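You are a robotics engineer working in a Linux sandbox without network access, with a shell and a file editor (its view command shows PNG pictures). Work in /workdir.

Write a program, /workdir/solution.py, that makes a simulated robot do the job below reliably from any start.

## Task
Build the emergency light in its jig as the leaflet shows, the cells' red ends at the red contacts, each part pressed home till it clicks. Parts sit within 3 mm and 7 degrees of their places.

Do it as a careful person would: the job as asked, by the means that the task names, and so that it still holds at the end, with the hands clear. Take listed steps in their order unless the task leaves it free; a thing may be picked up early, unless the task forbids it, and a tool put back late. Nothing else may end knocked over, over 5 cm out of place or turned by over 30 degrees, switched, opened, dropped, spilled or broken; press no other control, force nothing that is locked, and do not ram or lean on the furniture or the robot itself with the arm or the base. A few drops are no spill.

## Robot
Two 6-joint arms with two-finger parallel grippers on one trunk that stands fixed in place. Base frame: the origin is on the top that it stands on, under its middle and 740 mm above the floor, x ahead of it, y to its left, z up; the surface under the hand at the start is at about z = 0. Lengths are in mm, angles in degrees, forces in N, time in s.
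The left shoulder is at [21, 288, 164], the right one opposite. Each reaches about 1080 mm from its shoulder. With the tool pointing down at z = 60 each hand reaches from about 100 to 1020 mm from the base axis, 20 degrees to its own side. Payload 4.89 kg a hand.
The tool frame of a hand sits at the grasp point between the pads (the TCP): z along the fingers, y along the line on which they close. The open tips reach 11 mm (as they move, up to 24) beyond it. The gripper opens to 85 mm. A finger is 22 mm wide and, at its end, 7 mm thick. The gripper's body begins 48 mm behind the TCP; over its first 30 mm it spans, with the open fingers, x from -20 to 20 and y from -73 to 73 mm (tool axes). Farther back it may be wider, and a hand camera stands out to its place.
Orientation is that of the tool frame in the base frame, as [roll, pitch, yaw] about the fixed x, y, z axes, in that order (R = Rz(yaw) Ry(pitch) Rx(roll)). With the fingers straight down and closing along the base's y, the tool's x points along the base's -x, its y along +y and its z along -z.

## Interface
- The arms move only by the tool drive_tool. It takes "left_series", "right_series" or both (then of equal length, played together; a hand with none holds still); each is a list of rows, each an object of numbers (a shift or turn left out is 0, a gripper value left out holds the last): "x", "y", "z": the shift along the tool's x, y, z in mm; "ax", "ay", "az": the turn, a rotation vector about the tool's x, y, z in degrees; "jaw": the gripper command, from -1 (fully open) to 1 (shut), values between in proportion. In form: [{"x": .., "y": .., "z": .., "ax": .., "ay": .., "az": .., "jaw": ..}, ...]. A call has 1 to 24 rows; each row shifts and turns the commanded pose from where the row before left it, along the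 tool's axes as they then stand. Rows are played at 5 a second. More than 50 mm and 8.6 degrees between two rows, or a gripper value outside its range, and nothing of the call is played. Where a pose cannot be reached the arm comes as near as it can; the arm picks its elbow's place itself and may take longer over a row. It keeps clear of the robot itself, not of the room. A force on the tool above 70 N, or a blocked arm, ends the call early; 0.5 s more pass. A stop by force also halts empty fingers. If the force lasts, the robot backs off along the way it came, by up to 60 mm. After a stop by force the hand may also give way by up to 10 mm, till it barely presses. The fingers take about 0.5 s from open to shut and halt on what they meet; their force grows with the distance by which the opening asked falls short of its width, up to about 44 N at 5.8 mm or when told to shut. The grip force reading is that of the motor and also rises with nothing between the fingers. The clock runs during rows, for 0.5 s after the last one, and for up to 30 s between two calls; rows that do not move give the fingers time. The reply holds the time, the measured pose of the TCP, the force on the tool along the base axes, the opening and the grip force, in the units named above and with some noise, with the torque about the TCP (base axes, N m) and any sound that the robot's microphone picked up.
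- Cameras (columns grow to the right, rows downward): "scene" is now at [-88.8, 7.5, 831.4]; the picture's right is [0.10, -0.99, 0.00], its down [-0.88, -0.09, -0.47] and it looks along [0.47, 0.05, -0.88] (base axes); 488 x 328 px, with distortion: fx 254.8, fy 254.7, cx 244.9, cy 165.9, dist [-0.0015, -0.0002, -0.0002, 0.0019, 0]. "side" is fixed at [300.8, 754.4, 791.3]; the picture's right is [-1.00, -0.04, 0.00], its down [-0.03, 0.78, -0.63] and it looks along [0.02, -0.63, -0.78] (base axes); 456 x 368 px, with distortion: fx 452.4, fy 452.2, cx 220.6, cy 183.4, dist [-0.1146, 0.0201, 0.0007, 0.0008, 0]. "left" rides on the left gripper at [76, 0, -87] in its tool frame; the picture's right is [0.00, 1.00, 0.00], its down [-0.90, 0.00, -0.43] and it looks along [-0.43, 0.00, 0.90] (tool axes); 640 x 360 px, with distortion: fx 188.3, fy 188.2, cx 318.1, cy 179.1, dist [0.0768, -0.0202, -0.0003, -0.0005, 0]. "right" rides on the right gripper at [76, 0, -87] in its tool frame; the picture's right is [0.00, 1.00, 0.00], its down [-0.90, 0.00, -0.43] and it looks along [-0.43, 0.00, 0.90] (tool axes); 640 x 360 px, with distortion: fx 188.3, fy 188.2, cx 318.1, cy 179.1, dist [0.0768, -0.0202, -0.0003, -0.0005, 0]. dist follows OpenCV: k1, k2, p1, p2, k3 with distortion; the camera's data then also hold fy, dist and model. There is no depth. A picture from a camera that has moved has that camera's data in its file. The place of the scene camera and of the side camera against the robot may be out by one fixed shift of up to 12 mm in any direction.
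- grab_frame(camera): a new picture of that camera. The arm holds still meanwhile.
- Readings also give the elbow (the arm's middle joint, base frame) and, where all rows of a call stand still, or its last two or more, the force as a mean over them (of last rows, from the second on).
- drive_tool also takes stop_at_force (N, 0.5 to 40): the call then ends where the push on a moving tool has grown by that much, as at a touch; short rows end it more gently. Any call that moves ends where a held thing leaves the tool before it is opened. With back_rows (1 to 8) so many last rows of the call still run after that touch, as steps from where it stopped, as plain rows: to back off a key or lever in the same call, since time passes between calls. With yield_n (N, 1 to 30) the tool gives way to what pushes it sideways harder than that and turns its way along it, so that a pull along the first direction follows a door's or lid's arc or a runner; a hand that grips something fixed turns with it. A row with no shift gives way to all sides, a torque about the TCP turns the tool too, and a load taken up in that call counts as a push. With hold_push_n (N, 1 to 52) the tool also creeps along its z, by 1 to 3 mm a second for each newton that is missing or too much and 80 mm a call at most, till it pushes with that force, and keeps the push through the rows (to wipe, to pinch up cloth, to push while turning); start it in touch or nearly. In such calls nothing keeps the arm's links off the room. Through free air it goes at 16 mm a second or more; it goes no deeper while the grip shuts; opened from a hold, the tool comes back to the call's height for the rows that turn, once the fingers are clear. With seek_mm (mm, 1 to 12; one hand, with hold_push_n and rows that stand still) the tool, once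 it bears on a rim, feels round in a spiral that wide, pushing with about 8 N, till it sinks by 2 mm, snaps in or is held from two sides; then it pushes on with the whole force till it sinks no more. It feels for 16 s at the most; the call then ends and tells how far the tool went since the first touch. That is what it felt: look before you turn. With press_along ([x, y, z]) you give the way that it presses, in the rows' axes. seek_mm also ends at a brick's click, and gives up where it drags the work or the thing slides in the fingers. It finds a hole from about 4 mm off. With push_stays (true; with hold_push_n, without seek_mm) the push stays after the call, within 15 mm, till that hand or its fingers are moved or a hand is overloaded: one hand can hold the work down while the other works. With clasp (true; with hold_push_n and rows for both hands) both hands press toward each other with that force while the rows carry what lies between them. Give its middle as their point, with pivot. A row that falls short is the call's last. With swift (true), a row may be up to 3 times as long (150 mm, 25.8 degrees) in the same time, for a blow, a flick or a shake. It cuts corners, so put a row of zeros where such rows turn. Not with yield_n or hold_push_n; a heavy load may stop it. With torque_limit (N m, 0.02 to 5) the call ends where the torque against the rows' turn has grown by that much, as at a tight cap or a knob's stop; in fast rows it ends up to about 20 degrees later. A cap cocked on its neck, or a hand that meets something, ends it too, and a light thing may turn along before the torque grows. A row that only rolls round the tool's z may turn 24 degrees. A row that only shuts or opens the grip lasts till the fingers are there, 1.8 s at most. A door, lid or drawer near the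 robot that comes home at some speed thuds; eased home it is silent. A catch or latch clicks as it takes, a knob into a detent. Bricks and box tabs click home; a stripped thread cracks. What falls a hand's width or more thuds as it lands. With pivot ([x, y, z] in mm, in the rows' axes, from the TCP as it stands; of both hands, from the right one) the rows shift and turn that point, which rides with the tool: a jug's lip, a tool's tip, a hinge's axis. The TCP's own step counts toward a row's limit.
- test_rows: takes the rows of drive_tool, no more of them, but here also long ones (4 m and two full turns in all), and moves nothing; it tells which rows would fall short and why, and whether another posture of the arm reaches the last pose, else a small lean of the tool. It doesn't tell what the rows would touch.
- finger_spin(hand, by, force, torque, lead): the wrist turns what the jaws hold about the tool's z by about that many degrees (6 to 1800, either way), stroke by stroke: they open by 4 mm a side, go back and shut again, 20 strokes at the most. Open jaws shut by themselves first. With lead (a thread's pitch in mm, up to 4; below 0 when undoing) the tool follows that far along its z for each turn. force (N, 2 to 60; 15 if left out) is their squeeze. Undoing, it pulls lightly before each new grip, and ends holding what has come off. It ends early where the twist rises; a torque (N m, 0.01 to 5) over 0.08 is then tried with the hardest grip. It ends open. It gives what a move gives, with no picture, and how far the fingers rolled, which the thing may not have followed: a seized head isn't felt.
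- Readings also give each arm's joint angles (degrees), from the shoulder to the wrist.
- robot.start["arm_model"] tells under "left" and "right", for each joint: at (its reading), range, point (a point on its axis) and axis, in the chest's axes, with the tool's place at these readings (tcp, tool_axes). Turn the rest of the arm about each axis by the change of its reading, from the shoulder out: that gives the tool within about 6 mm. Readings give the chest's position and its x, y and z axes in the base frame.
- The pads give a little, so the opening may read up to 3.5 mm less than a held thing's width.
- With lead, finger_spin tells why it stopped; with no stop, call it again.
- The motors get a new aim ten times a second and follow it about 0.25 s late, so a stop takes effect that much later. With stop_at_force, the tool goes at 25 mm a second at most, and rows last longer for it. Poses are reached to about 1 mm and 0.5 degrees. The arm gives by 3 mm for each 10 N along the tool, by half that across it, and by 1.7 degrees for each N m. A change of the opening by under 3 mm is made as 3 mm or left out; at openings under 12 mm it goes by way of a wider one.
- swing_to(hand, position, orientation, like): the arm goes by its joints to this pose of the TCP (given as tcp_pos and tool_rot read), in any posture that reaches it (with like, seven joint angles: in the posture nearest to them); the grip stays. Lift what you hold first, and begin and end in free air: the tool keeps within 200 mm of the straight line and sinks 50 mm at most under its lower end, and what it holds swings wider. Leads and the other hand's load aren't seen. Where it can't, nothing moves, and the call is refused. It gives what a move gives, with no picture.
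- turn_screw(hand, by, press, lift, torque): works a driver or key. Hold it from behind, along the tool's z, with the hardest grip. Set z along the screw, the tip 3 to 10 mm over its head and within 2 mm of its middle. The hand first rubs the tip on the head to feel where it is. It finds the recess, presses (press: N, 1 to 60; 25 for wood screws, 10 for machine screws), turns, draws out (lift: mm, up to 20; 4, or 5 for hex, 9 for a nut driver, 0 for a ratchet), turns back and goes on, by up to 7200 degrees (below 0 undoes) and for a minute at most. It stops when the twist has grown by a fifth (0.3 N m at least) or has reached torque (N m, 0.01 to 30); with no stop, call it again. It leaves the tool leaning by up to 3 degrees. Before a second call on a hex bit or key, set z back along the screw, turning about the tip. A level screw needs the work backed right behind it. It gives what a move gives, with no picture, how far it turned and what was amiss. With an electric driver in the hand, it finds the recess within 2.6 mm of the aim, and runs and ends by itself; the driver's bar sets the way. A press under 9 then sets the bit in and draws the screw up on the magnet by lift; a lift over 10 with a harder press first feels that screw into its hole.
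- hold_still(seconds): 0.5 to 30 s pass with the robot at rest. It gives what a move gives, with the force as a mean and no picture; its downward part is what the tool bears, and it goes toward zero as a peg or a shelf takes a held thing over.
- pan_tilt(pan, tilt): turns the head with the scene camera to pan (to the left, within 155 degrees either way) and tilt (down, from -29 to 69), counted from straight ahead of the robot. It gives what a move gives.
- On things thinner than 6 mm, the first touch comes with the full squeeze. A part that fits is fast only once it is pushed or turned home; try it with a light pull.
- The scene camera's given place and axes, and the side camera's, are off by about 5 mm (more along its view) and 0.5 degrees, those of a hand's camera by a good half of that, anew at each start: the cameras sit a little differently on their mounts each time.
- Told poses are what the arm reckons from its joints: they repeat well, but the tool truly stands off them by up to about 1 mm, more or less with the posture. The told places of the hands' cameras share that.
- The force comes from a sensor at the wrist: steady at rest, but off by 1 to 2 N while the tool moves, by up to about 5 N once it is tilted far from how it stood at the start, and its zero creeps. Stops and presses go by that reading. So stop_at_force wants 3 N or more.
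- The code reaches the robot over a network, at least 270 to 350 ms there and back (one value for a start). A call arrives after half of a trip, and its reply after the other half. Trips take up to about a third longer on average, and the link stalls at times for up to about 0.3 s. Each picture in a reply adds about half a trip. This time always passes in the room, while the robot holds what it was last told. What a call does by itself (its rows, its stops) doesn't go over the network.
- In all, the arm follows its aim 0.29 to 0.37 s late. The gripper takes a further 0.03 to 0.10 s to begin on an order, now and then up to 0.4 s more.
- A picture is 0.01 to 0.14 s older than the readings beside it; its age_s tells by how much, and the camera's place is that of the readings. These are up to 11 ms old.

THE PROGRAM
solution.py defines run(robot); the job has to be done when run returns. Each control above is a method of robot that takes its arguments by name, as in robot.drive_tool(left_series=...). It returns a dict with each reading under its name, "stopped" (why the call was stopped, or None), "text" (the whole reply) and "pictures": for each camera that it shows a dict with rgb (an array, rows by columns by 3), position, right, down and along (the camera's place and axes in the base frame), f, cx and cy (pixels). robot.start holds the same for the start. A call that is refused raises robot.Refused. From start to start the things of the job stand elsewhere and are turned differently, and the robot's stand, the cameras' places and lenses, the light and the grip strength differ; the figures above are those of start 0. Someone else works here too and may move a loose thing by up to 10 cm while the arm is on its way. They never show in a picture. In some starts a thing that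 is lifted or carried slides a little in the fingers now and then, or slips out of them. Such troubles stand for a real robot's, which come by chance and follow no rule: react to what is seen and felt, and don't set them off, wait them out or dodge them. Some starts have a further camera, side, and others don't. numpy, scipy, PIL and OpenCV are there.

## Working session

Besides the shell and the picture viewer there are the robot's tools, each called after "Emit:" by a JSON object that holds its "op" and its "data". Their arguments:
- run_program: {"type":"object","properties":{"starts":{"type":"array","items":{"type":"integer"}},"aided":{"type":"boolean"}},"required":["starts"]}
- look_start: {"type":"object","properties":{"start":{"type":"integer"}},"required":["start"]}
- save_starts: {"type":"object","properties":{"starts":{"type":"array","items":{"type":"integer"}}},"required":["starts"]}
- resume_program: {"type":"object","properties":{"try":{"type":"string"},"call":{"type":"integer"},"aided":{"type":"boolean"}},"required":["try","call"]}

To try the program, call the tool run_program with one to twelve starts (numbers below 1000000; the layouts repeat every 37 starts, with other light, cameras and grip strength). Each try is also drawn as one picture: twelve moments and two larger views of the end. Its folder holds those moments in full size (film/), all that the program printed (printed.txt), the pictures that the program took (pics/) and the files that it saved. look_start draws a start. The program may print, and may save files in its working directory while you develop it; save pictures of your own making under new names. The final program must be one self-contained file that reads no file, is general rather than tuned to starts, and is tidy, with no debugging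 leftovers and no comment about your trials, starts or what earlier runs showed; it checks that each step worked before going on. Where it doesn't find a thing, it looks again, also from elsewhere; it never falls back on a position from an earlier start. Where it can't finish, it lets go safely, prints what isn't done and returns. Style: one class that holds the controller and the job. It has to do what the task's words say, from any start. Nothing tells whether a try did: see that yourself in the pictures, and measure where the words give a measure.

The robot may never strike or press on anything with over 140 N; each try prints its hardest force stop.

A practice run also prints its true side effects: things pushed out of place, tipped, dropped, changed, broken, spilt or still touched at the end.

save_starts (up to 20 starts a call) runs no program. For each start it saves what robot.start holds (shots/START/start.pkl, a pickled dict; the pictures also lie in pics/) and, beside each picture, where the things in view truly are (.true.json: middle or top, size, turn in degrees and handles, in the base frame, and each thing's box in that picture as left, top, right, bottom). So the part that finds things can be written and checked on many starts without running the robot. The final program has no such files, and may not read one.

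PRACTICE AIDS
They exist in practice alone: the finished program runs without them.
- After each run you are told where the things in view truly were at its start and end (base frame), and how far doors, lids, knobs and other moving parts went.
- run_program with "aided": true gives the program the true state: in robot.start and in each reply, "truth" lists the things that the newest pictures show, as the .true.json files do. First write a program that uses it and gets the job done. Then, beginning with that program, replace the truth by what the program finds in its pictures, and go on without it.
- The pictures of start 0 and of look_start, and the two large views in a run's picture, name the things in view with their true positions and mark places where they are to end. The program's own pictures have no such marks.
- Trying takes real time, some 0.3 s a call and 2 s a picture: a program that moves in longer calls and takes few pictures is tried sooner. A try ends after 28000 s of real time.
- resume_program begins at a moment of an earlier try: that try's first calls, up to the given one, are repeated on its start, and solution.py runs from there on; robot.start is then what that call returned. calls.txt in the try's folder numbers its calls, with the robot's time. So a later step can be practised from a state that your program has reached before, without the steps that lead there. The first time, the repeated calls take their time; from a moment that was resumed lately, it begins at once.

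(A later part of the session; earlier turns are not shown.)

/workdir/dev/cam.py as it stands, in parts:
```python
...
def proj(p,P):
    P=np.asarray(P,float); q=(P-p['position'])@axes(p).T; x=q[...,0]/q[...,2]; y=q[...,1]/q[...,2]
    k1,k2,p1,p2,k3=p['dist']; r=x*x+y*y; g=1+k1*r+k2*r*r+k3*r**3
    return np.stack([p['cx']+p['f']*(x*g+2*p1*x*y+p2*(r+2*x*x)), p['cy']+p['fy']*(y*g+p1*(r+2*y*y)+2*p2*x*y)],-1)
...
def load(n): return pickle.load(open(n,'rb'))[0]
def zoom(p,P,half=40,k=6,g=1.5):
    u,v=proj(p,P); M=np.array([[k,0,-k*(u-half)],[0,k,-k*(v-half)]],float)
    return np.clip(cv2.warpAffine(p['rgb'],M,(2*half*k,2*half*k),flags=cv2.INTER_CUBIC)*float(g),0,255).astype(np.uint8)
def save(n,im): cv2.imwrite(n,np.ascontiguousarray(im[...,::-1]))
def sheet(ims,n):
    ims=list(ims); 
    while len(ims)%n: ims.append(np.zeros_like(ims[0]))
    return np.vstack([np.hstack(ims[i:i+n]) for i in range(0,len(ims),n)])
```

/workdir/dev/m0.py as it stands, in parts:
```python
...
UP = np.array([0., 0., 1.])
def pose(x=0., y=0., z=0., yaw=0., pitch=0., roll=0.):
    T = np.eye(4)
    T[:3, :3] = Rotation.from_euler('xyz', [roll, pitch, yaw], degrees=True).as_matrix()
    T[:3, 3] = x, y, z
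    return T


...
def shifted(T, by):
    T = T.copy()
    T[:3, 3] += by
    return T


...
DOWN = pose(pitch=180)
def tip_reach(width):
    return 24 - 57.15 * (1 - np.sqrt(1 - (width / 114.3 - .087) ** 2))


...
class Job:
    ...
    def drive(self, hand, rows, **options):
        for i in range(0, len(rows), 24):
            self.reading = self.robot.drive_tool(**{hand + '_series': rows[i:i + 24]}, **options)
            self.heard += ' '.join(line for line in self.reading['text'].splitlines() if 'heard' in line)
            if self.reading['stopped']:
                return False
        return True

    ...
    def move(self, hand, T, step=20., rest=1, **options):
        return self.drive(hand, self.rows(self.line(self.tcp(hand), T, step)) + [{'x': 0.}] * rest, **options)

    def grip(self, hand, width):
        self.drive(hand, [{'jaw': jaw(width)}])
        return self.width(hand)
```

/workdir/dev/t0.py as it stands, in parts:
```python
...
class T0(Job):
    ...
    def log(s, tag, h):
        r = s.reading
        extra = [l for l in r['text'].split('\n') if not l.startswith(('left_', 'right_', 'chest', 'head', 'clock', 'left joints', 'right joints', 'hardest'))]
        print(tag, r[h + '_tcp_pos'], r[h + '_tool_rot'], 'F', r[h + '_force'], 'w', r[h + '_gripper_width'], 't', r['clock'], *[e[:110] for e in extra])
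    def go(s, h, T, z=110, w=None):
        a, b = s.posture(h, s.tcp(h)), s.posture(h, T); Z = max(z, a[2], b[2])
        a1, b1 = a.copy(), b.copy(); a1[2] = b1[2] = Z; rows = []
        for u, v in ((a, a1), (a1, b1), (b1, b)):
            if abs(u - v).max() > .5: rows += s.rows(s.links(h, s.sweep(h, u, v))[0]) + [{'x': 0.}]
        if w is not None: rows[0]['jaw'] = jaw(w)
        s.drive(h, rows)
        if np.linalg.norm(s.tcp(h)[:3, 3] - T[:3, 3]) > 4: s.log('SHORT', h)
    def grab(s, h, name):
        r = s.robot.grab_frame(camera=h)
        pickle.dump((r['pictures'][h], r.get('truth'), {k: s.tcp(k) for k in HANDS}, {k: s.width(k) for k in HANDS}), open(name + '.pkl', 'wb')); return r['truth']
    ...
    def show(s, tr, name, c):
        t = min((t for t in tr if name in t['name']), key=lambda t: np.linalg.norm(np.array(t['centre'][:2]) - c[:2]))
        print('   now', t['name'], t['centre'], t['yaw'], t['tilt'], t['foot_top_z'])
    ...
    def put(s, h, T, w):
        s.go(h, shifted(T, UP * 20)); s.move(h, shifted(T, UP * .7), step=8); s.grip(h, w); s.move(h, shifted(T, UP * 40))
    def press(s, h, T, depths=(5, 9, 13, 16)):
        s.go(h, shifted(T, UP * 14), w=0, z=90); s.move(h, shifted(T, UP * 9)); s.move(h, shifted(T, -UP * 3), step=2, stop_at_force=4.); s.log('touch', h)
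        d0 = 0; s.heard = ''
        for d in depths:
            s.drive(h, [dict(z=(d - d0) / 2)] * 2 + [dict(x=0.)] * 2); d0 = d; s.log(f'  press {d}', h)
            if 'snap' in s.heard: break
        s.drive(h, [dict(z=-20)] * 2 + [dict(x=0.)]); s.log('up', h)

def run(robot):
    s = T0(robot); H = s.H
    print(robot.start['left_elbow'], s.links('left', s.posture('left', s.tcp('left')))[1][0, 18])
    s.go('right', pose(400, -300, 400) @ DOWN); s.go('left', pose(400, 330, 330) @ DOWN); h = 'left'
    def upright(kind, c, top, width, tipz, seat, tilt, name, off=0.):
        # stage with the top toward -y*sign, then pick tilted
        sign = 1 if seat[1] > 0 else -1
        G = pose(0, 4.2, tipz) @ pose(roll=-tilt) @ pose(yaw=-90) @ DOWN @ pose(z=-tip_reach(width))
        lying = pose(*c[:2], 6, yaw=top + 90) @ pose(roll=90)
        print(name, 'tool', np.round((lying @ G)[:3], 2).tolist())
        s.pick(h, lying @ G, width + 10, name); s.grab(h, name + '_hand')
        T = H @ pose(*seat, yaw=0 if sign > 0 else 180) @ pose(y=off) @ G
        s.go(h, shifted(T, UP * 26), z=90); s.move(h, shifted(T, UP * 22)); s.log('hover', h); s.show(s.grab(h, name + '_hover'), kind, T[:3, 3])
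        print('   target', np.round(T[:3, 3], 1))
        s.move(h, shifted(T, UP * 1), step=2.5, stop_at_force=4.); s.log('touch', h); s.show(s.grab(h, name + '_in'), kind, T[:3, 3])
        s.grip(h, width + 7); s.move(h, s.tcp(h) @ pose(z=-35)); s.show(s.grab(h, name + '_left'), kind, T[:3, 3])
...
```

Emit:
{"op": "run_program", "data": {"starts": [0], "aided": true}}

```text
start 0: the program ran to its end; ended at 279 s after 152 calls; force stops 0; side effects: none; picture: runs/011_start0/film.png
truly, at the start (base frame, mm): white led strip middle [248.0, 4.0, 5.0], turned -93.0 degrees; green cell middle [472.0, -248.0, 13.0], turned -100.0 degrees; green cell middle [464.0, -289.0, 13.0], turned -100.0 degrees; green cell middle [319.0, -304.0, 7.0], turned 51.0 degrees; charger board middle [547.0, 290.0, 9.0], turned -92.0 degrees; red fuse middle [389.0, 218.0, 6.0], turned -172.0 degrees; terminal block middle [368.0, 287.0, 9.0], turned -162.0 degrees; cable grommet middle [311.0, 424.0, 6.0], turned -163.0 degrees; cable grommet middle [162.0, 176.0, 6.0], turned -149.0 degrees; opal dome middle [383.0, -272.0, 7.0], turned -133.0 degrees; opal dome middle [244.0, -364.0, 7.0], turned -70.0 degrees; pilot cap middle [176.0, -90.0, 7.0], turned 53.0 degrees; clear cover middle [489.0, 53.0, 17.0], turned -90.0 degrees; emergency light leaflet middle [641.0, 8.0, 133.0], turned -90.0 degrees; cell rest middle [464.0, -289.0, 6.0], turned -100.0 degrees; emergency light housing middle [350.0, 20.0, 21.0], turned -90.0 degrees
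truly, at the end (base frame, mm): white led strip middle [351.0, 19.0, 37.0], turned -90.0 degrees; green cell middle [472.0, -248.0, 13.0], turned -100.0 degrees; green cell middle [464.0, -289.0, 13.0], turned -100.0 degrees; green cell middle [319.0, -304.0, 7.0], turned 51.0 degrees; charger board middle [547.0, 290.0, 9.0], turned -92.0 degrees; red fuse middle [351.0, 91.0, 16.0], turned 89.0 degrees; terminal block middle [368.0, 287.0, 9.0], turned -162.0 degrees; cable grommet middle [351.0, 178.0, 15.0], turned 89.0 degrees; cable grommet middle [351.0, -139.0, 15.0], turned -90.0 degrees; opal dome middle [383.0, -272.0, 7.0], turned -133.0 degrees; opal dome middle [244.0, -364.0, 7.0], turned -70.0 degrees; pilot cap middle [176.0, -90.0, 7.0], turned 53.0 degrees; clear cover middle [489.0, 53.0, 17.0], turned -90.0 degrees; fuse stand middle [345.0, 350.0, 6.0], turned -90.0 degrees; emergency light housing middle [351.0, 19.0, 21.0], turned -90.0 degrees; cell rest middle [464.0, -289.0, 6.0], turned -100.0 degrees
0 [5.0, 27.0]
truth white led strip [248.0, 4.0, 5.0] -93.0 0
at [248.1, 3.6, 22.4] [179.6, 0.1, 86.6] F [0.1, 0.4, 0.0] w 58.0 t 215.1
grip [247.9, 3.7, 22.6] [179.7, 0.1, 86.6] F [-0.7, 0.2, 0.2] w 46.1 t 217.0
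touch [350.1, 20.0, 54.8] [-179.9, 0.0, 89.8] F [-0.6, -0.2, 0.3] w 46.1 t 225.0 stopped in row 8 (left hand): the force on the tool changed by as much as was asked; the commanded pose now li
   now white led strip [350.0, 20.0, 37.0] -90.0 0 [32.0, 41.0]
touch [349.6, 138.0, 57.8] [179.9, -0.1, 179.8] F [-0.7, 0.8, 0.2] w 0.0 t 236.0 stopped in row 7 (left hand): the force on the tool changed by as much as was asked; the commanded pose now li
  press 5 [349.7, 137.9, 57.6] [179.9, -0.1, 179.8] F [-4.2, 2.5, 13.2] w 0.0 t 237.7
  press 9 [349.9, 137.9, 57.4] [179.9, -0.1, 179.8] F [-6.8, 4.2, 24.2] w 0.0 t 239.4
  press 13 [350.1, 137.8, 57.3] [179.9, -0.1, 179.8] F [-9.2, 5.2, 33.1] w 0.0 t 241.1
  press 16 [350.2, 137.6, 57.1] [179.9, 0.1, 179.8] F [-8.4, 6.7, 40.6] w 0.0 t 242.8
up [349.1, 137.6, 81.9] [179.9, -0.1, 179.8] F [-0.3, 0.9, -0.6] w 0.0 t 244.4
   now white led strip [350.0, 20.0, 37.0] -90.0 0 [32.0, 41.0]
touch [349.8, -97.6, 57.8] [179.7, -0.1, 179.9] F [-0.4, 0.3, 0.0] w 0.0 t 251.6 stopped in row 7 (left hand): the force on the tool changed by as much as was asked; the commanded pose now li
  press 5 [349.9, -97.7, 57.6] [179.7, 0.0, 179.9] F [-2.7, 2.8, 11.4] w 0.0 t 253.3
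  press 9 [350.0, -97.8, 57.4] [179.7, 0.0, 179.9] F [-4.7, 5.4, 21.4] w 0.0 t 255.0
  press 13 [350.2, -98.1, 57.3] [179.7, 0.0, 179.9] F [-6.0, 7.0, 28.7] w 0.0 t 256.8
  press 16 [350.4, -98.5, 57.2] [179.7, 0.0, 179.9] F [-7.7, 8.8, 36.1] w 0.0 t 258.5
up [349.8, -98.3, 81.8] [179.7, -0.1, 179.9] F [-0.2, 0.3, 0.0] w 0.0 t 260.0
   now white led strip [351.0, 19.0, 37.0] -90.0 0 [32.0, 41.0]
touch [350.2, 50.1, 57.8] [179.6, 0.4, -179.6] F [-0.9, 0.5, 0.2] w 0.0 t 266.8 stopped in row 8 (left hand): the force on the tool changed by as much as was asked; the commanded pose now li
  press 5 [350.2, 50.1, 57.6] [179.6, 0.3, -179.6] F [-4.0, 3.0, 13.0] w 0.0 t 268.6
  press 9 [350.2, 50.1, 57.4] [179.6, 0.3, -179.6] F [-6.2, 5.0, 23.7] w 0.0 t 270.3
  press 13 [350.2, 50.0, 57.3] [179.6, 0.3, -179.6] F [-8.2, 6.3, 32.1] w 0.0 t 272.0
  press 16 [350.3, 50.0, 57.3] [179.6, 0.3, -179.7] F [-9.5, 8.1, 40.2] w 0.0 t 273.8
up [350.1, 50.3, 81.7] [179.6, 0.4, -179.6] F [-0.5, 0.3, -0.9] w 0.0 t 275.3
   now white led strip [351.0, 19.0, 37.0] -90.0 0 [32.0, 41.0]
```

```bash
cd /workdir; head -n 75 runs/011_start0/printed.txt | cut -c1-250
```

```text
[109.0, 398.0, 585.9] [ 70.15112933 266.00081955 585.60277118]
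truth cable grommet [311.0, 424.0, 6.0] -163.0 90
at [310.7, 423.4, 24.8] [180.0, 0.0, -162.6] F [-0.7, 0.5, 0.4] w 30.1 t 14.9
grip [310.7, 423.3, 24.9] [180.0, 0.0, -162.6] F [-0.6, 0.4, 0.6] w 20.0 t 16.2
truth cable grommet [430.0, 399.0, 6.0] 23.0 90
g0 tool [[-0.5, -0.39, -0.77, 449.74], [-0.21, 0.92, -0.33, 407.38], [0.84, 0.0, -0.54, 23.15]]
at [450.3, 406.5, 23.6] [179.9, -56.9, -156.8] F [1.4, -0.1, -1.8] w 30.1 t 42.1
grip [450.3, 406.6, 23.7] [-180.0, -56.9, -156.8] F [1.8, 0.0, -1.3] w 20.0 t 43.4
hover [350.6, 196.1, 58.0] [179.9, 32.8, 89.9] F [-0.2, 1.5, -0.7] w 20.0 t 52.4
   now cable grommet [351.0, 179.0, 36.0] 90.0 2 [26.0, 46.0]
   target [350.  195.9  36.4]
touch [349.7, 195.7, 42.3] [180.0, 32.7, 89.9] F [-0.2, 2.2, -0.5] w 20.0 t 55.5 stopped in row 9 (left hand): the force on the tool changed by as much as was asked; the commanded pose now li
   now cable grommet [350.0, 178.0, 20.0] 90.0 2 [11.0, 30.0]
   now cable grommet [350.0, 179.0, 16.0] 89.0 0 [6.0, 25.0]
touch [350.6, 179.0, 48.9] [179.9, -0.1, 179.8] F [-0.7, -0.2, 0.8] w 0.0 t 67.7 stopped in row 7 (left hand): the force on the tool changed by as much as was asked; the commanded pose now li
  press 5 [350.9, 178.8, 48.5] [179.9, 0.0, 179.8] F [-3.9, 0.7, 14.1] w 0.0 t 69.4
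  press 9 [351.0, 178.5, 47.6] [-180.0, 0.1, 179.8] F [-3.2, 0.3, 22.7] w 0.0 t 71.1 heard: snap
up [350.0, 179.1, 79.9] [179.9, 0.0, 179.8] F [-0.5, -0.2, -0.5] w 0.0 t 72.6
   now cable grommet [351.0, 178.0, 15.0] 89.0 0 [5.0, 24.0]
truth cable grommet [162.0, 176.0, 6.0] -149.0 90
at [162.3, 175.7, 25.2] [-179.9, -0.4, 30.8] F [-0.3, -0.2, 0.4] w 30.1 t 84.5
grip [162.3, 175.7, 25.2] [-179.9, -0.4, 30.8] F [-0.4, -0.2, 0.7] w 20.0 t 85.9
truth cable grommet [430.0, 400.0, 6.0] 20.0 90
g1 tool [[-0.51, -0.34, -0.79, 450.15], [-0.19, 0.94, -0.29, 407.33], [0.84, 0.0, -0.54, 23.15]]
at [450.7, 407.5, 23.1] [-179.8, -56.9, -160.4] F [1.6, -0.5, -1.7] w 30.1 t 109.1
grip [450.7, 407.4, 23.2] [180.0, -57.4, -160.2] F [1.3, -0.4, -0.8] w 20.0 t 110.4
hover [350.2, -156.8, 58.7] [-179.9, 33.1, -89.9] F [-0.9, -0.2, 1.4] w 20.0 t 119.2
   now cable grommet [350.0, -140.0, 37.0] -90.0 0 [28.0, 47.0]
   target [ 350.  -157.4   36.4]
touch [350.6, -156.9, 44.9] [-179.9, 33.1, -89.9] F [-0.7, 0.3, 1.2] w 20.0 t 122.1 stopped in row 8 (left hand): the force on the tool changed by as much as was asked; the commanded pose now li
   now cable grommet [350.0, -140.0, 23.0] -90.0 0 [14.0, 33.0]
   now cable grommet [350.0, -139.0, 16.0] -90.0 0 [6.0, 25.0]
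touch [350.3, -139.0, 48.8] [180.0, 0.2, 179.9] F [-0.3, 0.7, 1.0] w 0.0 t 133.9 stopped in row 7 (left hand): the force on the tool changed by as much as was asked; the commanded pose now li
  press 5 [350.5, -139.5, 48.6] [-179.9, 0.3, 179.9] F [-1.6, 2.1, 11.8] w 0.0 t 135.6
  press 9 [350.6, -139.7, 48.5] [-179.8, 0.2, 179.9] F [-3.7, 2.5, 20.7] w 0.0 t 137.3
  press 13 [350.6, -139.3, 47.8] [-179.8, 0.1, 179.9] F [-6.5, 5.7, 28.9] w 0.0 t 139.0 heard: snap
up [350.0, -138.6, 75.3] [-179.9, 0.2, 179.9] F [-0.5, -0.1, -0.7] w 0.0 t 140.6
   now cable grommet [350.0, -139.0, 15.0] -90.0 0 [5.0, 24.0]
truth red fuse [389.0, 218.0, 6.0] -172.0 90
at [389.2, 220.6, 26.0] [179.7, -0.1, 98.1] F [-0.4, 0.6, -0.1] w 32.0 t 151.9
grip [389.2, 220.6, 26.0] [179.7, -0.1, 98.1] F [-0.2, 1.0, -0.1] w 22.0 t 153.3
truth red fuse [430.0, 397.0, 6.0] -160.0 90
f tool [[-0.51, -0.34, -0.79, 450.35], [-0.19, 0.94, -0.29, 404.41], [0.84, 0.0, -0.54, 22.96]]
at [450.1, 404.7, 22.7] [179.8, -56.8, -160.0] F [1.8, -0.5, -2.2] w 35.6 t 173.2
grip [450.1, 404.6, 22.8] [179.8, -56.8, -160.0] F [1.5, -0.5, -2.0] w 25.9 t 174.6
hover [350.5, 109.4, 58.9] [179.9, 33.1, 89.8] F [0.2, 1.6, -2.4] w 25.9 t 183.8
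   now red fuse [350.0, 92.0, 37.0] 90.0 0 [26.0, 48.0]
   target [350.  109.   36.7]
touch [349.7, 109.1, 42.9] [179.9, 33.1, 89.8] F [-0.4, 2.1, -2.8] w 25.9 t 186.9 stopped in row 9 (left hand): the force on the tool changed by as much as was asked; the commanded pose now li
   now red fuse [350.0, 92.0, 22.0] 90.0 0 [11.0, 33.0]
   now red fuse [350.0, 92.0, 21.0] 90.0 1 [10.0, 32.0]
touch [349.9, 91.8, 56.1] [-180.0, -0.1, -179.7] F [-0.4, -0.2, 0.4] w 0.0 t 198.1 stopped in row 4 (left hand): the force on the tool changed by as much as was asked; the commanded pose now li
  press 5 [350.0, 91.4, 55.1] [-180.0, -0.1, -179.7] F [-2.6, 0.5, 11.5] w 0.0 t 199.8
  press 9 [349.9, 91.8, 53.7] [-179.8, -0.2, -179.7] F [-3.8, 0.1, 17.0] w 0.0 t 201.5
  press 13 [349.8, 91.6, 50.6] [-179.9, -0.1, -179.7] F [-5.6, 1.4, 21.7] w 0.0 t 203.2 heard: snap
up [349.7, 92.6, 83.2] [-180.0, -0.1, -179.7] F [-0.7, 0.7, -0.7] w 0.0 t 204.8
   now red fuse [350.0, 92.0, 16.0] 89.0 0 [5.0, 27.0]
truth white led strip [248.0, 4.0, 5.0] -93.0 0
at [248.1, 3.6, 22.4] [179.6, 0.1, 86.6] F [0.1, 0.4, 0.0] w 58.0 t 215.1
grip [247.9, 3.7, 22.6] [179.7, 0.1, 86.6] F [-0.7, 0.2, 0.2] w 46.1 t 217.0
touch [350.1, 20.0, 54.8] [-179.9, 0.0, 89.8] F [-0.6, -0.2, 0.3] w 46.1 t 225.0 stopped in row 8 (left hand): the force on the tool changed by as much as was asked; the commanded pose now li
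   now white led strip [350.0, 20.0, 37.0] -90.0 0 [32.0, 41.0]
touch [349.6, 138.0, 57.8] [179.9, -0.1, 179.8] F [-0.7, 0.8, 0.2] w 0.0 t 236.0 stopped in row 7 (left hand): the force on the tool changed by as much as was asked; the commanded pose now li
  press 5 [349.7, 137.9, 57.6] [179.9, -0.1, 179.8] F [-4.2, 2.5, 13.2] w 0.0 t 237.7
  press 9 [349.9, 137.9, 57.4] [179.9, -0.1, 179.8] F [-6.8, 4.2, 24.2] w 0.0 t 239.4
  press 13 [350.1, 137.8, 57.3] [179.9, -0.1, 179.8] F [-9.2, 5.2, 33.1] w 0.0 t 241.1
  press 16 [350.2, 137.6, 57.1] [179.9, 0.1, 179.8] F [-8.4, 6.7, 40.6] w 0.0 t 242.8
up [349.1, 137.6, 81.9] [179.9, -0.1, 179.8] F [-0.3, 0.9, -0.6] w 0.0 t 244.4
   now white led strip [350.0, 20.0, 37.0] -90.0 0 [32.0, 41.0]
touch [349.8, -97.6, 57.8] [179.7, -0.1, 179.9] F [-0.4, 0.3, 0.0] w 0.0 t 251.6 stopped in row 7 (left hand): the force on the tool changed by as much as was asked; the commanded pose now li
  press 5 [349.9, -97.7, 57.6] [179.7, 0.0, 179.9] F [-2.7, 2.8, 11.4] w 0.0 t 253.3
  press 9 [350.0, -97.8, 57.4] [179.7, 0.0, 179.9] F [-4.7, 5.4, 21.4] w 0.0 t 255.0
  press 13 [350.2, -98.1, 57.3] [179.7, 0.0, 179.9] F [-6.0, 7.0, 28.7] w 0.0 t 256.8
  press 16 [350.4, -98.5, 57.2] [179.7, 0.0, 179.9] F [-7.7, 8.8, 36.1] w 0.0 t 258.5
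up [349.8, -98.3, 81.8] [179.7, -0.1, 179.9] F [-0.2, 0.3, 0.0] w 0.0 t 260.0
```

```bash
cd /workdir/dev; python -c "
from cam import *
R='../runs/005_start0/'
ims=[load(R+'leaf%s.pkl'%n)['rgb'][::-1,::-1] for n in ['10','11','12','20','21','22']]
save('../pics/a.png',np.clip(sheet([cv2.resize(i[40:,120:520],None,fx=1.6,fy=1.6,interpolation=cv2.INTER_CUBIC) for i in ims],3)*1.1,0,255).astype(np.uint8))
"; tail -5 ../runs/011_start0/calls.txt | cut -c1-200
python - <<'E'
s=open('t0.py').read()
s=s[:s.index('def run(robot)')]+'''
def run(robot):
    s = T0(robot); H = s.H; h = 'left'
    for Y in (16, 118, -118):
        s.press(h, H @ pose(0, Y, 33.5 + 24) @ DOWN, (13, 18, 21, 24, 26)); s.show(s.grab(h, f's_{Y}'), 'strip', np.array([350, 20]))
    s.go(h, pose(350 + 20, 20 + 135, 75) @ pose(pitch=-50) @ DOWN); s.grab(h, 'post')
    s.go(h, pose(350, 20 + 135, 120) @ DOWN)
'''
open('t1.py','w').write(s)
E
cat m0.py t1.py > ../solution.py
```

```text
148 272.0 s drive_tool
149 273.8 s drive_tool
150 275.3 s drive_tool
151 275.6 s grab_frame
152 279.3 s drive_tool
```

View /workdir/pics/a.png

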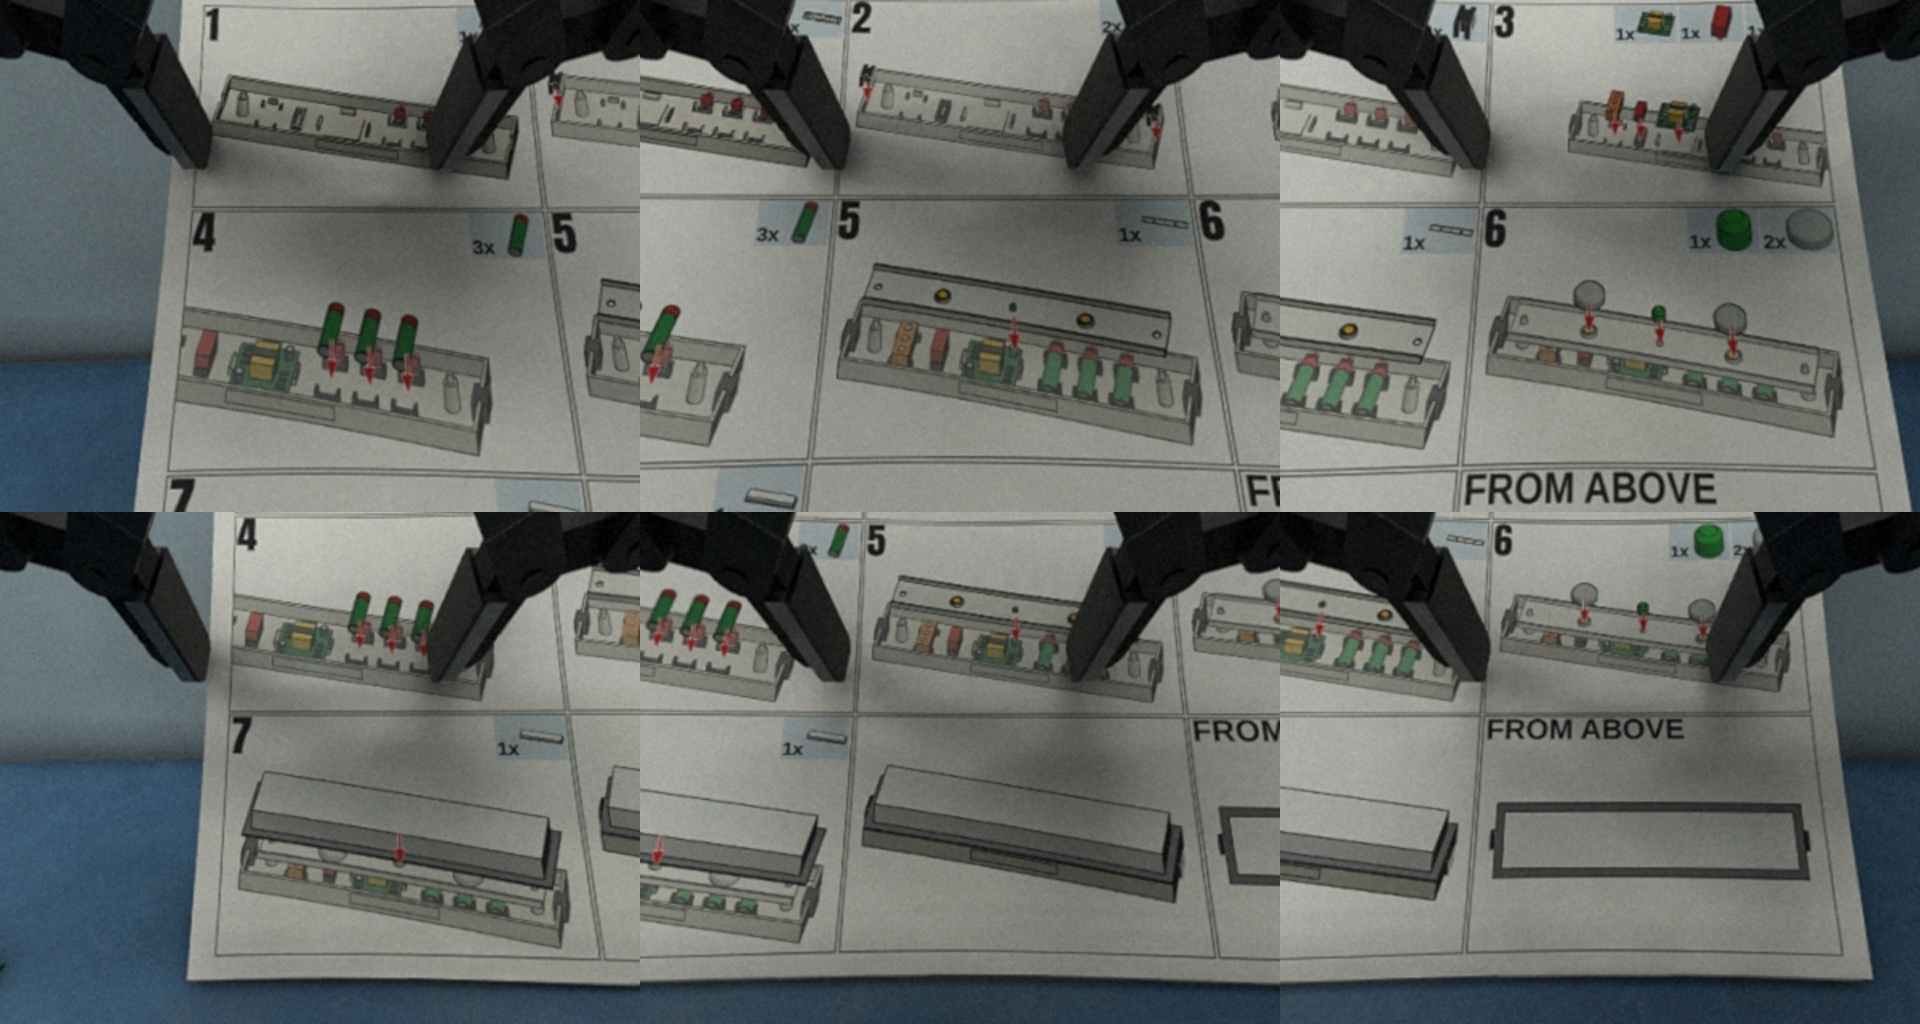

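Emit:
{"op": "resume_program", "data": {"try": "011_start0", "call": 150, "aided": true}}

```text
start 0: the program ran to its end; ended at 332 s after 33 calls; force stops 1, the hardest at 73 N; side effects: none; picture: runs/012_start0/film.png
truly, at the start (base frame, mm): white led strip middle [248.0, 4.0, 5.0], turned -93.0 degrees; green cell middle [472.0, -248.0, 13.0], turned -100.0 degrees; green cell middle [464.0, -289.0, 13.0], turned -100.0 degrees; green cell middle [319.0, -304.0, 7.0], turned 51.0 degrees; charger board middle [547.0, 290.0, 9.0], turned -92.0 degrees; red fuse middle [389.0, 218.0, 6.0], turned -172.0 degrees; terminal block middle [368.0, 287.0, 9.0], turned -162.0 degrees; cable grommet middle [311.0, 424.0, 6.0], turned -163.0 degrees; cable grommet middle [162.0, 176.0, 6.0], turned -149.0 degrees; opal dome middle [383.0, -272.0, 7.0], turned -133.0 degrees; opal dome middle [244.0, -364.0, 7.0], turned -70.0 degrees; pilot cap middle [176.0, -90.0, 7.0], turned 53.0 degrees; clear cover middle [489.0, 53.0, 17.0], turned -90.0 degrees; emergency light leaflet middle [641.0, 8.0, 133.0], turned -90.0 degrees; cell rest middle [464.0, -289.0, 6.0], turned -100.0 degrees; emergency light housing middle [350.0, 20.0, 21.0], turned -90.0 degrees
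truly, at the end (base frame, mm): white led strip middle [351.0, 19.0, 37.0], turned -90.0 degrees; green cell middle [472.0, -248.0, 13.0], turned -100.0 degrees; green cell middle [464.0, -289.0, 13.0], turned -100.0 degrees; green cell middle [319.0, -304.0, 7.0], turned 51.0 degrees; charger board middle [547.0, 290.0, 9.0], turned -92.0 degrees; red fuse middle [351.0, 91.0, 16.0], turned 89.0 degrees; terminal block middle [368.0, 287.0, 9.0], turned -162.0 degrees; cable grommet middle [351.0, 178.0, 15.0], turned 89.0 degrees; cable grommet middle [351.0, -139.0, 15.0], turned -90.0 degrees; opal dome middle [383.0, -272.0, 7.0], turned -133.0 degrees; opal dome middle [244.0, -364.0, 7.0], turned -70.0 degrees; pilot cap middle [176.0, -90.0, 7.0], turned 53.0 degrees; clear cover middle [489.0, 53.0, 17.0], turned -90.0 degrees; emergency light housing middle [351.0, 19.0, 21.0], turned -90.0 degrees; fuse stand middle [345.0, 350.0, 6.0], turned -90.0 degrees; emergency light leaflet middle [631.0, -100.0, 133.0], turned -95.0 degrees
.5] w 0.0 t 282.7
  press 18 [350.1, 35.6, 57.3] [-179.9, 0.1, 179.9] F [-9.9, 8.4, 44.7] w 0.0 t 284.4
  press 21 [350.1, 35.6, 57.3] [-179.9, 0.1, 179.9] F [-11.7, 9.7, 52.5] w 0.0 t 286.1
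  press 24 [350.2, 35.5, 57.2] [-179.9, 0.1, 179.9] F [-12.9, 11.0, 60.6] w 0.0 t 287.9
  press 26 [350.2, 35.5, 57.2] [-179.9, 0.1, 179.9] F [-14.0, 11.9, 65.9] w 0.0 t 289.6
up [349.8, 35.8, 71.7] [-179.9, 0.1, 179.9] F [-0.3, 0.7, -0.8] w 0.0 t 291.1
   now white led strip [351.0, 19.0, 37.0] -90.0 0 [32.0, 41.0]
touch [350.1, 138.1, 57.8] [-179.9, 0.0, 179.9] F [-0.6, 1.0, 0.6] w 0.0 t 297.8 stopped in row 7 (left hand): the force on the tool changed by as much as was asked; the commanded pose now li
  press 13 [350.1, 138.0, 57.3] [-179.9, 0.0, 179.9] F [-9.4, 5.5, 36.4] w 0.0 t 299.5
  press 18 [350.1, 138.0, 57.2] [-179.9, 0.1, 179.8] F [-12.3, 7.2, 47.7] w 0.0 t 301.3
  press 21 [350.1, 138.0, 57.1] [-179.9, 0.1, 179.8] F [-14.2, 8.0, 56.2] w 0.0 t 303.0
  press 24 [350.1, 138.0, 57.1] [-179.9, 0.1, 179.8] F [-16.2, 9.0, 64.5] w 0.0 t 304.7
  press 26 [350.8, 137.6, 57.8] [-179.9, 0.0, 179.8] F [0.7, -0.2, 2.6] w 0.0 t 306.1 stops so far: 1, the hardest at 73 N stopped in row 3 (left hand): the force on the tool passed its limit at 73 N (the readings are from after the 
up [350.2, 137.7, 97.1] [-179.9, 0.1, 179.9] F [-0.1, 0.6, -0.8] w 0.0 t 307.6 stops so far: 1, the hardest at 73 N
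   now white led strip [351.0, 19.0, 37.0] -90.0 0 [32.0, 41.0]
touch [350.0, -98.4, 58.0] [179.6, 0.0, -179.7] F [-0.1, 0.4, 0.0] w 0.0 t 314.4 stops so far: 1, the hardest at 73 N stopped in row 7 (left hand): the force on the tool changed by as much as was asked; the commanded pose now li
  press 13 [350.0, -98.4, 57.5] [179.6, 0.0, -179.6] F [-6.0, 7.8, 30.7] w 0.0 t 316.1 stops so far: 1, the hardest at 73 N
  press 18 [349.9, -98.3, 57.3] [179.6, 0.0, -179.6] F [-8.0, 10.3, 40.9] w 0.0 t 317.8 stops so far: 1, the hardest at 73 N
  press 21 [349.9, -98.3, 57.3] [179.6, 0.1, -179.6] F [-9.1, 12.0, 47.9] w 0.0 t 319.5 stops so far: 1, the hardest at 73 N
  press 24 [350.0, -98.4, 57.2] [179.6, 0.1, -179.6] F [-10.7, 13.7, 55.1] w 0.0 t 321.3 stops so far: 1, the hardest at 73 N
  press 26 [350.0, -98.4, 57.2] [179.6, 0.1, -179.6] F [-11.4, 14.9, 59.9] w 0.0 t 323.0 stops so far: 1, the hardest at 73 N
up [349.9, -98.2, 71.4] [179.6, 0.0, -179.6] F [0.0, 0.6, -0.8] w 0.0 t 324.5 stops so far: 1, the hardest at 73 N
   now white led strip [351.0, 19.0, 37.0] -90.0 0 [32.0, 41.0]
```

```bash
cd /workdir/dev; python - <<'E'
s=open('t0.py').read()
s=s[:s.index('def run(robot)')]+'''
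def run(robot):
    s = T0(robot); H = s.H; h = 'left'
    T = H @ pose(0, 0, 32 + 1 + tip_reach(46), -90) @ DOWN
    s.go(h, shifted(T, UP * 25), w=58); s.move(h, T); s.grip(h, 0); s.log('grip', h)
    for k in range(6):
        s.drive(h, [dict(z=-1.5)] * 2 + [dict(x=0.)] * 2); s.log('pull', h)
    s.show(s.grab(h, 'a'), 'strip', np.array([350, 20]))
    s.move(h, shifted(T, UP * 30)); s.log('pull', h)
    for dx, dy in ((0, 0),):
        s.move(h, shifted(T, UP * 12 + [dx, dy, 0]))
        for k in range(14):
            s.drive(h, [dict(z=1.5)] + [dict(x=0.)] * 2); s.log('down', h)
    s.move(h, shifted(T, UP * 30)); s.log('pull', h)
    s.put(h, pose(240, 10, 1 + tip_reach(46), -90) @ DOWN, 58)
    for Y in (135 - 11, 135):
        T = H @ pose(1, Y - 1, 32 + 24) @ DOWN
        s.go(h, shifted(T, UP * 25), w=0); s.move(h, shifted(T, UP * 14)); s.move(h, shifted(T, -UP * 6), step=1.5, stop_at_force=4.); s.log('touch', h)
        s.move(h, shifted(T, UP * 25))
'''
open('t1.py','w').write(s)
E
cat m0.py t1.py > ../solution.py
```

```text
(no output)
```

Emit:
{"op": "resume_program", "data": {"try": "011_start0", "call": 150, "aided": true}}

```text
start 0: the program ran to its end; ended at 344 s after 39 calls; force stops 0; side effects: none; picture: runs/013_start0/film.png
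truly, at the start (base frame, mm): white led strip middle [248.0, 4.0, 5.0], turned -93.0 degrees; green cell middle [472.0, -248.0, 13.0], turned -100.0 degrees; green cell middle [464.0, -289.0, 13.0], turned -100.0 degrees; green cell middle [319.0, -304.0, 7.0], turned 51.0 degrees; charger board middle [547.0, 290.0, 9.0], turned -92.0 degrees; red fuse middle [389.0, 218.0, 6.0], turned -172.0 degrees; terminal block middle [368.0, 287.0, 9.0], turned -162.0 degrees; cable grommet middle [311.0, 424.0, 6.0], turned -163.0 degrees; cable grommet middle [162.0, 176.0, 6.0], turned -149.0 degrees; opal dome middle [383.0, -272.0, 7.0], turned -133.0 degrees; opal dome middle [244.0, -364.0, 7.0], turned -70.0 degrees; pilot cap middle [176.0, -90.0, 7.0], turned 53.0 degrees; clear cover middle [489.0, 53.0, 17.0], turned -90.0 degrees; emergency light leaflet middle [641.0, 8.0, 133.0], turned -90.0 degrees; cell rest middle [464.0, -289.0, 6.0], turned -100.0 degrees; emergency light housing middle [350.0, 20.0, 21.0], turned -90.0 degrees
truly, at the end (base frame, mm): white led strip middle [240.0, 9.0, 5.0], turned -90.0 degrees; green cell middle [472.0, -248.0, 13.0], turned -100.0 degrees; green cell middle [464.0, -289.0, 13.0], turned -100.0 degrees; green cell middle [319.0, -304.0, 7.0], turned 51.0 degrees; charger board middle [547.0, 290.0, 9.0], turned -92.0 degrees; red fuse middle [351.0, 91.0, 16.0], turned 89.0 degrees; terminal block middle [368.0, 287.0, 9.0], turned -162.0 degrees; cable grommet middle [351.0, 178.0, 15.0], turned 89.0 degrees; cable grommet middle [350.0, -139.0, 15.0], turned -90.0 degrees; opal dome middle [383.0, -272.0, 7.0], turned -133.0 degrees; opal dome middle [244.0, -364.0, 7.0], turned -70.0 degrees; pilot cap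 middle [176.0, -90.0, 7.0], turned 53.0 degrees; clear cover middle [489.0, 53.0, 17.0], turned -90.0 degrees; emergency light housing middle [350.0, 19.0, 21.0], turned -90.0 degrees; fuse stand middle [345.0, 350.0, 6.0], turned -90.0 degrees; emergency light leaflet middle [631.0, -100.0, 133.0], turned -95.0 degrees
grip [350.0, 20.4, 54.4] [179.7, 0.3, 90.0] F [-0.2, 0.5, -0.5] w 46.1 t 283.1
pull [349.9, 20.2, 56.8] [179.7, 0.3, 90.0] F [0.0, 0.7, -2.2] w 46.1 t 284.8
pull [349.8, 20.2, 59.7] [179.7, 0.3, 90.0] F [0.0, 1.0, -1.9] w 46.1 t 286.5
pull [349.8, 20.4, 63.2] [179.7, 0.3, 90.0] F [0.3, 0.8, -1.6] w 46.1 t 288.2
pull [349.5, 20.3, 66.1] [179.7, 0.3, 90.0] F [-0.3, 0.0, -1.2] w 46.1 t 289.9
pull [349.7, 20.5, 68.7] [179.7, 0.3, 90.0] F [-0.4, 0.5, -1.8] w 46.1 t 291.6
pull [349.5, 20.3, 71.6] [179.7, 0.3, 90.0] F [-0.3, 1.1, -1.8] w 46.1 t 293.3
   now white led strip [350.0, 20.0, 54.0] -90.0 0 [49.0, 58.0]
pull [350.6, 19.3, 84.2] [-179.7, -0.2, 90.0] F [-0.1, 0.5, -1.8] w 46.1 t 295.1
down [349.6, 20.5, 65.0] [179.8, -0.2, 90.0] F [-0.5, 0.6, -1.2] w 46.1 t 298.0
down [349.7, 20.4, 63.5] [179.7, -0.2, 90.0] F [-1.0, 1.2, -0.9] w 46.1 t 299.5
down [349.7, 20.1, 62.2] [179.7, -0.2, 90.0] F [-0.4, 0.8, -1.5] w 46.1 t 301.0
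down [349.7, 20.4, 60.5] [179.7, -0.2, 90.0] F [-0.3, 0.4, -1.1] w 46.1 t 302.5
down [349.7, 20.4, 58.9] [179.8, -0.2, 90.0] F [0.1, 0.5, -0.9] w 46.1 t 304.0
down [349.6, 20.3, 57.7] [179.8, -0.2, 90.0] F [-0.4, 0.6, -1.4] w 46.1 t 305.5
down [349.6, 20.2, 55.8] [179.8, -0.2, 90.0] F [-0.6, 0.8, -1.3] w 46.1 t 307.0
down [349.8, 20.1, 54.9] [179.7, -0.1, 90.0] F [-0.4, 0.8, 0.2] w 46.1 t 308.5
down [349.6, 20.0, 54.2] [179.7, 0.2, 90.0] F [-0.4, 0.7, 3.5] w 46.1 t 310.1
down [349.7, 19.9, 54.2] [179.7, 0.2, 90.0] F [-1.7, 2.2, 8.4] w 46.1 t 311.6
down [349.7, 19.9, 54.2] [179.7, 0.2, 90.0] F [-2.3, 2.8, 10.8] w 46.1 t 313.1
down [349.8, 19.9, 54.2] [179.7, 0.1, 90.0] F [-2.8, 3.7, 13.4] w 46.1 t 314.7
down [349.8, 19.9, 54.2] [179.7, 0.1, 90.0] F [-4.0, 4.5, 18.8] w 46.1 t 316.2
down [349.9, 19.9, 54.2] [179.7, 0.1, 90.0] F [-4.6, 4.8, 21.6] w 46.1 t 317.7
pull [349.9, 20.2, 75.1] [-179.7, -0.1, 90.0] F [-0.2, 0.1, -2.3] w 46.1 t 319.2
touch [351.3, 142.8, 58.7] [179.8, -0.3, 180.0] F [0.7, 0.1, -0.1] w 0.0 t 335.1 stopped in row 10 (left hand): the force on the tool changed by as much as was asked; the commanded pose now l
touch [351.2, 153.9, 64.8] [180.0, -0.1, 179.9] F [0.0, 0.1, 0.1] w 0.0 t 342.1 stopped in row 6 (left hand): the force on the tool changed by as much as was asked; the commanded pose now li
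```

```bash
cd /workdir; head -n 12 runs/013_start0/printed.txt | cut -c1-200
```

```text
grip [350.0, 20.4, 54.4] [179.7, 0.3, 90.0] F [-0.2, 0.5, -0.5] w 46.1 t 283.1
pull [349.9, 20.2, 56.8] [179.7, 0.3, 90.0] F [0.0, 0.7, -2.2] w 46.1 t 284.8
pull [349.8, 20.2, 59.7] [179.7, 0.3, 90.0] F [0.0, 1.0, -1.9] w 46.1 t 286.5
pull [349.8, 20.4, 63.2] [179.7, 0.3, 90.0] F [0.3, 0.8, -1.6] w 46.1 t 288.2
pull [349.5, 20.3, 66.1] [179.7, 0.3, 90.0] F [-0.3, 0.0, -1.2] w 46.1 t 289.9
pull [349.7, 20.5, 68.7] [179.7, 0.3, 90.0] F [-0.4, 0.5, -1.8] w 46.1 t 291.6
pull [349.5, 20.3, 71.6] [179.7, 0.3, 90.0] F [-0.3, 1.1, -1.8] w 46.1 t 293.3
   now white led strip [350.0, 20.0, 54.0] -90.0 0 [49.0, 58.0]
pull [350.6, 19.3, 84.2] [-179.7, -0.2, 90.0] F [-0.1, 0.5, -1.8] w 46.1 t 295.1
down [349.6, 20.5, 65.0] [179.8, -0.2, 90.0] F [-0.5, 0.6, -1.2] w 46.1 t 298.0
down [349.7, 20.4, 63.5] [179.7, -0.2, 90.0] F [-1.0, 1.2, -0.9] w 46.1 t 299.5
down [349.7, 20.1, 62.2] [179.7, -0.2, 90.0] F [-0.4, 0.8, -1.5] w 46.1 t 301.0
```

```bash
cd /workdir/dev; python - <<'E'
s=open('t0.py').read()
s=s[:s.index('def run(robot)')]+'''
def run(robot):
    s = T0(robot); H = s.H; h = 'left'
    for X in (-14.5, -15.3, -16.2, 15, 16):
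        T = H @ pose(X, 134.3, 32 + 24) @ DOWN
        s.go(h, shifted(T, UP * 16), w=0, z=70); s.move(h, shifted(T, UP * 11)); s.move(h, shifted(T, -UP * 6), step=2, stop_at_force=4.); s.log('touch', h)
        s.move(h, shifted(T, UP * 16))
    for i, (x, z, p) in enumerate([(365, 55, -55), (375, 50, -62)]):
        s.go(h, pose(x, 155 - 40, z) @ pose(pitch=p) @ DOWN, w=85); s.log('look', h); s.grab(h, f'post{i}')
    s.go(h, pose(350, 20 + 135, 120) @ DOWN)
'''
open('t1.py','w').write(s)
E
cat m0.py t1.py > ../solution.py; tail -3 ../runs/013_start0/calls.txt
```

```text
187 340.1 s drive_tool
188 342.1 s drive_tool
189 343.4 s drive_tool
```

```bash
cd /workdir/dev; sed -i 's/(375, 50, -62)/(375, 68, -64)/' t1.py; cat m0.py t1.py > ../solution.py
```

```text
(no output)
```

Emit:
{"op": "resume_program", "data": {"try": "013_start0", "call": 189, "aided": true}}

```text
start 0: the program ran to its end; ended at 388 s after 25 calls; force stops 0; side effects: none; picture: runs/014_start0/film.png
truly, at the start (base frame, mm): white led strip middle [248.0, 4.0, 5.0], turned -93.0 degrees; green cell middle [472.0, -248.0, 13.0], turned -100.0 degrees; green cell middle [464.0, -289.0, 13.0], turned -100.0 degrees; green cell middle [319.0, -304.0, 7.0], turned 51.0 degrees; charger board middle [547.0, 290.0, 9.0], turned -92.0 degrees; red fuse middle [389.0, 218.0, 6.0], turned -172.0 degrees; terminal block middle [368.0, 287.0, 9.0], turned -162.0 degrees; cable grommet middle [311.0, 424.0, 6.0], turned -163.0 degrees; cable grommet middle [162.0, 176.0, 6.0], turned -149.0 degrees; opal dome middle [383.0, -272.0, 7.0], turned -133.0 degrees; opal dome middle [244.0, -364.0, 7.0], turned -70.0 degrees; pilot cap middle [176.0, -90.0, 7.0],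 turned 53.0 degrees; clear cover middle [489.0, 53.0, 17.0], turned -90.0 degrees; emergency light leaflet middle [641.0, 8.0, 133.0], turned -90.0 degrees; cell rest middle [464.0, -289.0, 6.0], turned -100.0 degrees; emergency light housing middle [350.0, 20.0, 21.0], turned -90.0 degrees
truly, at the end (base frame, mm): white led strip middle [240.0, 9.0, 5.0], turned -90.0 degrees; green cell middle [472.0, -248.0, 13.0], turned -100.0 degrees; green cell middle [464.0, -289.0, 13.0], turned -100.0 degrees; green cell middle [319.0, -304.0, 7.0], turned 51.0 degrees; charger board middle [547.0, 290.0, 9.0], turned -92.0 degrees; red fuse middle [351.0, 91.0, 16.0], turned 89.0 degrees; terminal block middle [368.0, 287.0, 9.0], turned -162.0 degrees; cable grommet middle [351.0, 178.0, 15.0], turned 89.0 degrees; cable grommet middle [350.0, -139.0, 15.0], turned -90.0 degrees; opal dome middle [383.0, -272.0, 7.0], turned -133.0 degrees; opal dome middle [244.0, -364.0, 7.0], turned -70.0 degrees; pilot cap middle [176.0, -90.0, 7.0], turned 53.0 degrees; clear cover middle [489.0, 53.0, 17.0], turned -90.0 degrees; emergency light housing middle [351.0, 19.0, 21.0], turned -90.0 degrees; fuse stand middle [345.0, 350.0, 6.0], turned -90.0 degrees; emergency light leaflet middle [631.0, -100.0, 133.0], turned -95.0 degrees
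touch [335.4, 154.4, 55.9] [180.0, -0.1, 180.0] F [-0.3, 0.2, -0.5] w 0.0 t 349.1 stopped in row 8 (left hand): the force on the tool changed by as much as was asked; the commanded pose now li
touch [334.9, 154.2, 55.7] [180.0, 0.0, 179.9] F [-0.1, 0.2, -0.7] w 0.0 t 355.6 stopped in row 9 (left hand): the force on the tool changed by as much as was asked; the commanded pose now li
touch [334.0, 153.7, 50.1] [180.0, -0.1, 179.9] F [-0.2, 0.7, -0.8] w 0.0 t 362.5
touch [365.0, 154.4, 56.1] [-179.9, 0.1, 179.9] F [-0.4, 0.2, 0.5] w 0.0 t 369.4 stopped in row 8 (left hand): the force on the tool changed by as much as was asked; the commanded pose now li
touch [366.3, 154.1, 55.6] [-179.9, 0.1, 179.9] F [-0.2, 1.1, 0.5] w 0.0 t 375.8 stopped in row 8 (left hand): the force on the tool changed by as much as was asked; the commanded pose now li
look [364.8, 115.3, 54.8] [179.9, 55.0, 180.0] F [-1.6, 3.7, 0.6] w 85.1 t 380.9
look [375.2, 115.8, 68.2] [179.8, 63.9, 179.8] F [-2.6, 4.2, 0.6] w 85.1 t 383.9
```

```bash
cd /workdir/dev; python -c "
from cam import *
R='../runs/014_start0/'
ims=[]
for n in (0,1):
    p=load(R+'post%d.pkl'%n); P=np.array([350.3,154.3,28]); im=zoom(p,P,45,8,1.5); u0=proj(p,P)
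    for z in (24,31,32,33,41):
        for dy in (-9,9):
            u=(proj(p,[350.3,154.3+dy,z])-u0+45)*8; cv2.circle(im,(int(u[0]),int(u[1])),2,(255,0,0),-1)
    ims.append(im); print(p['position'])
save('../pics/a.png',sheet(ims,2))
"
```

```text
[249.5 115.2  42.6]
[263.1 115.4  38.5]
```

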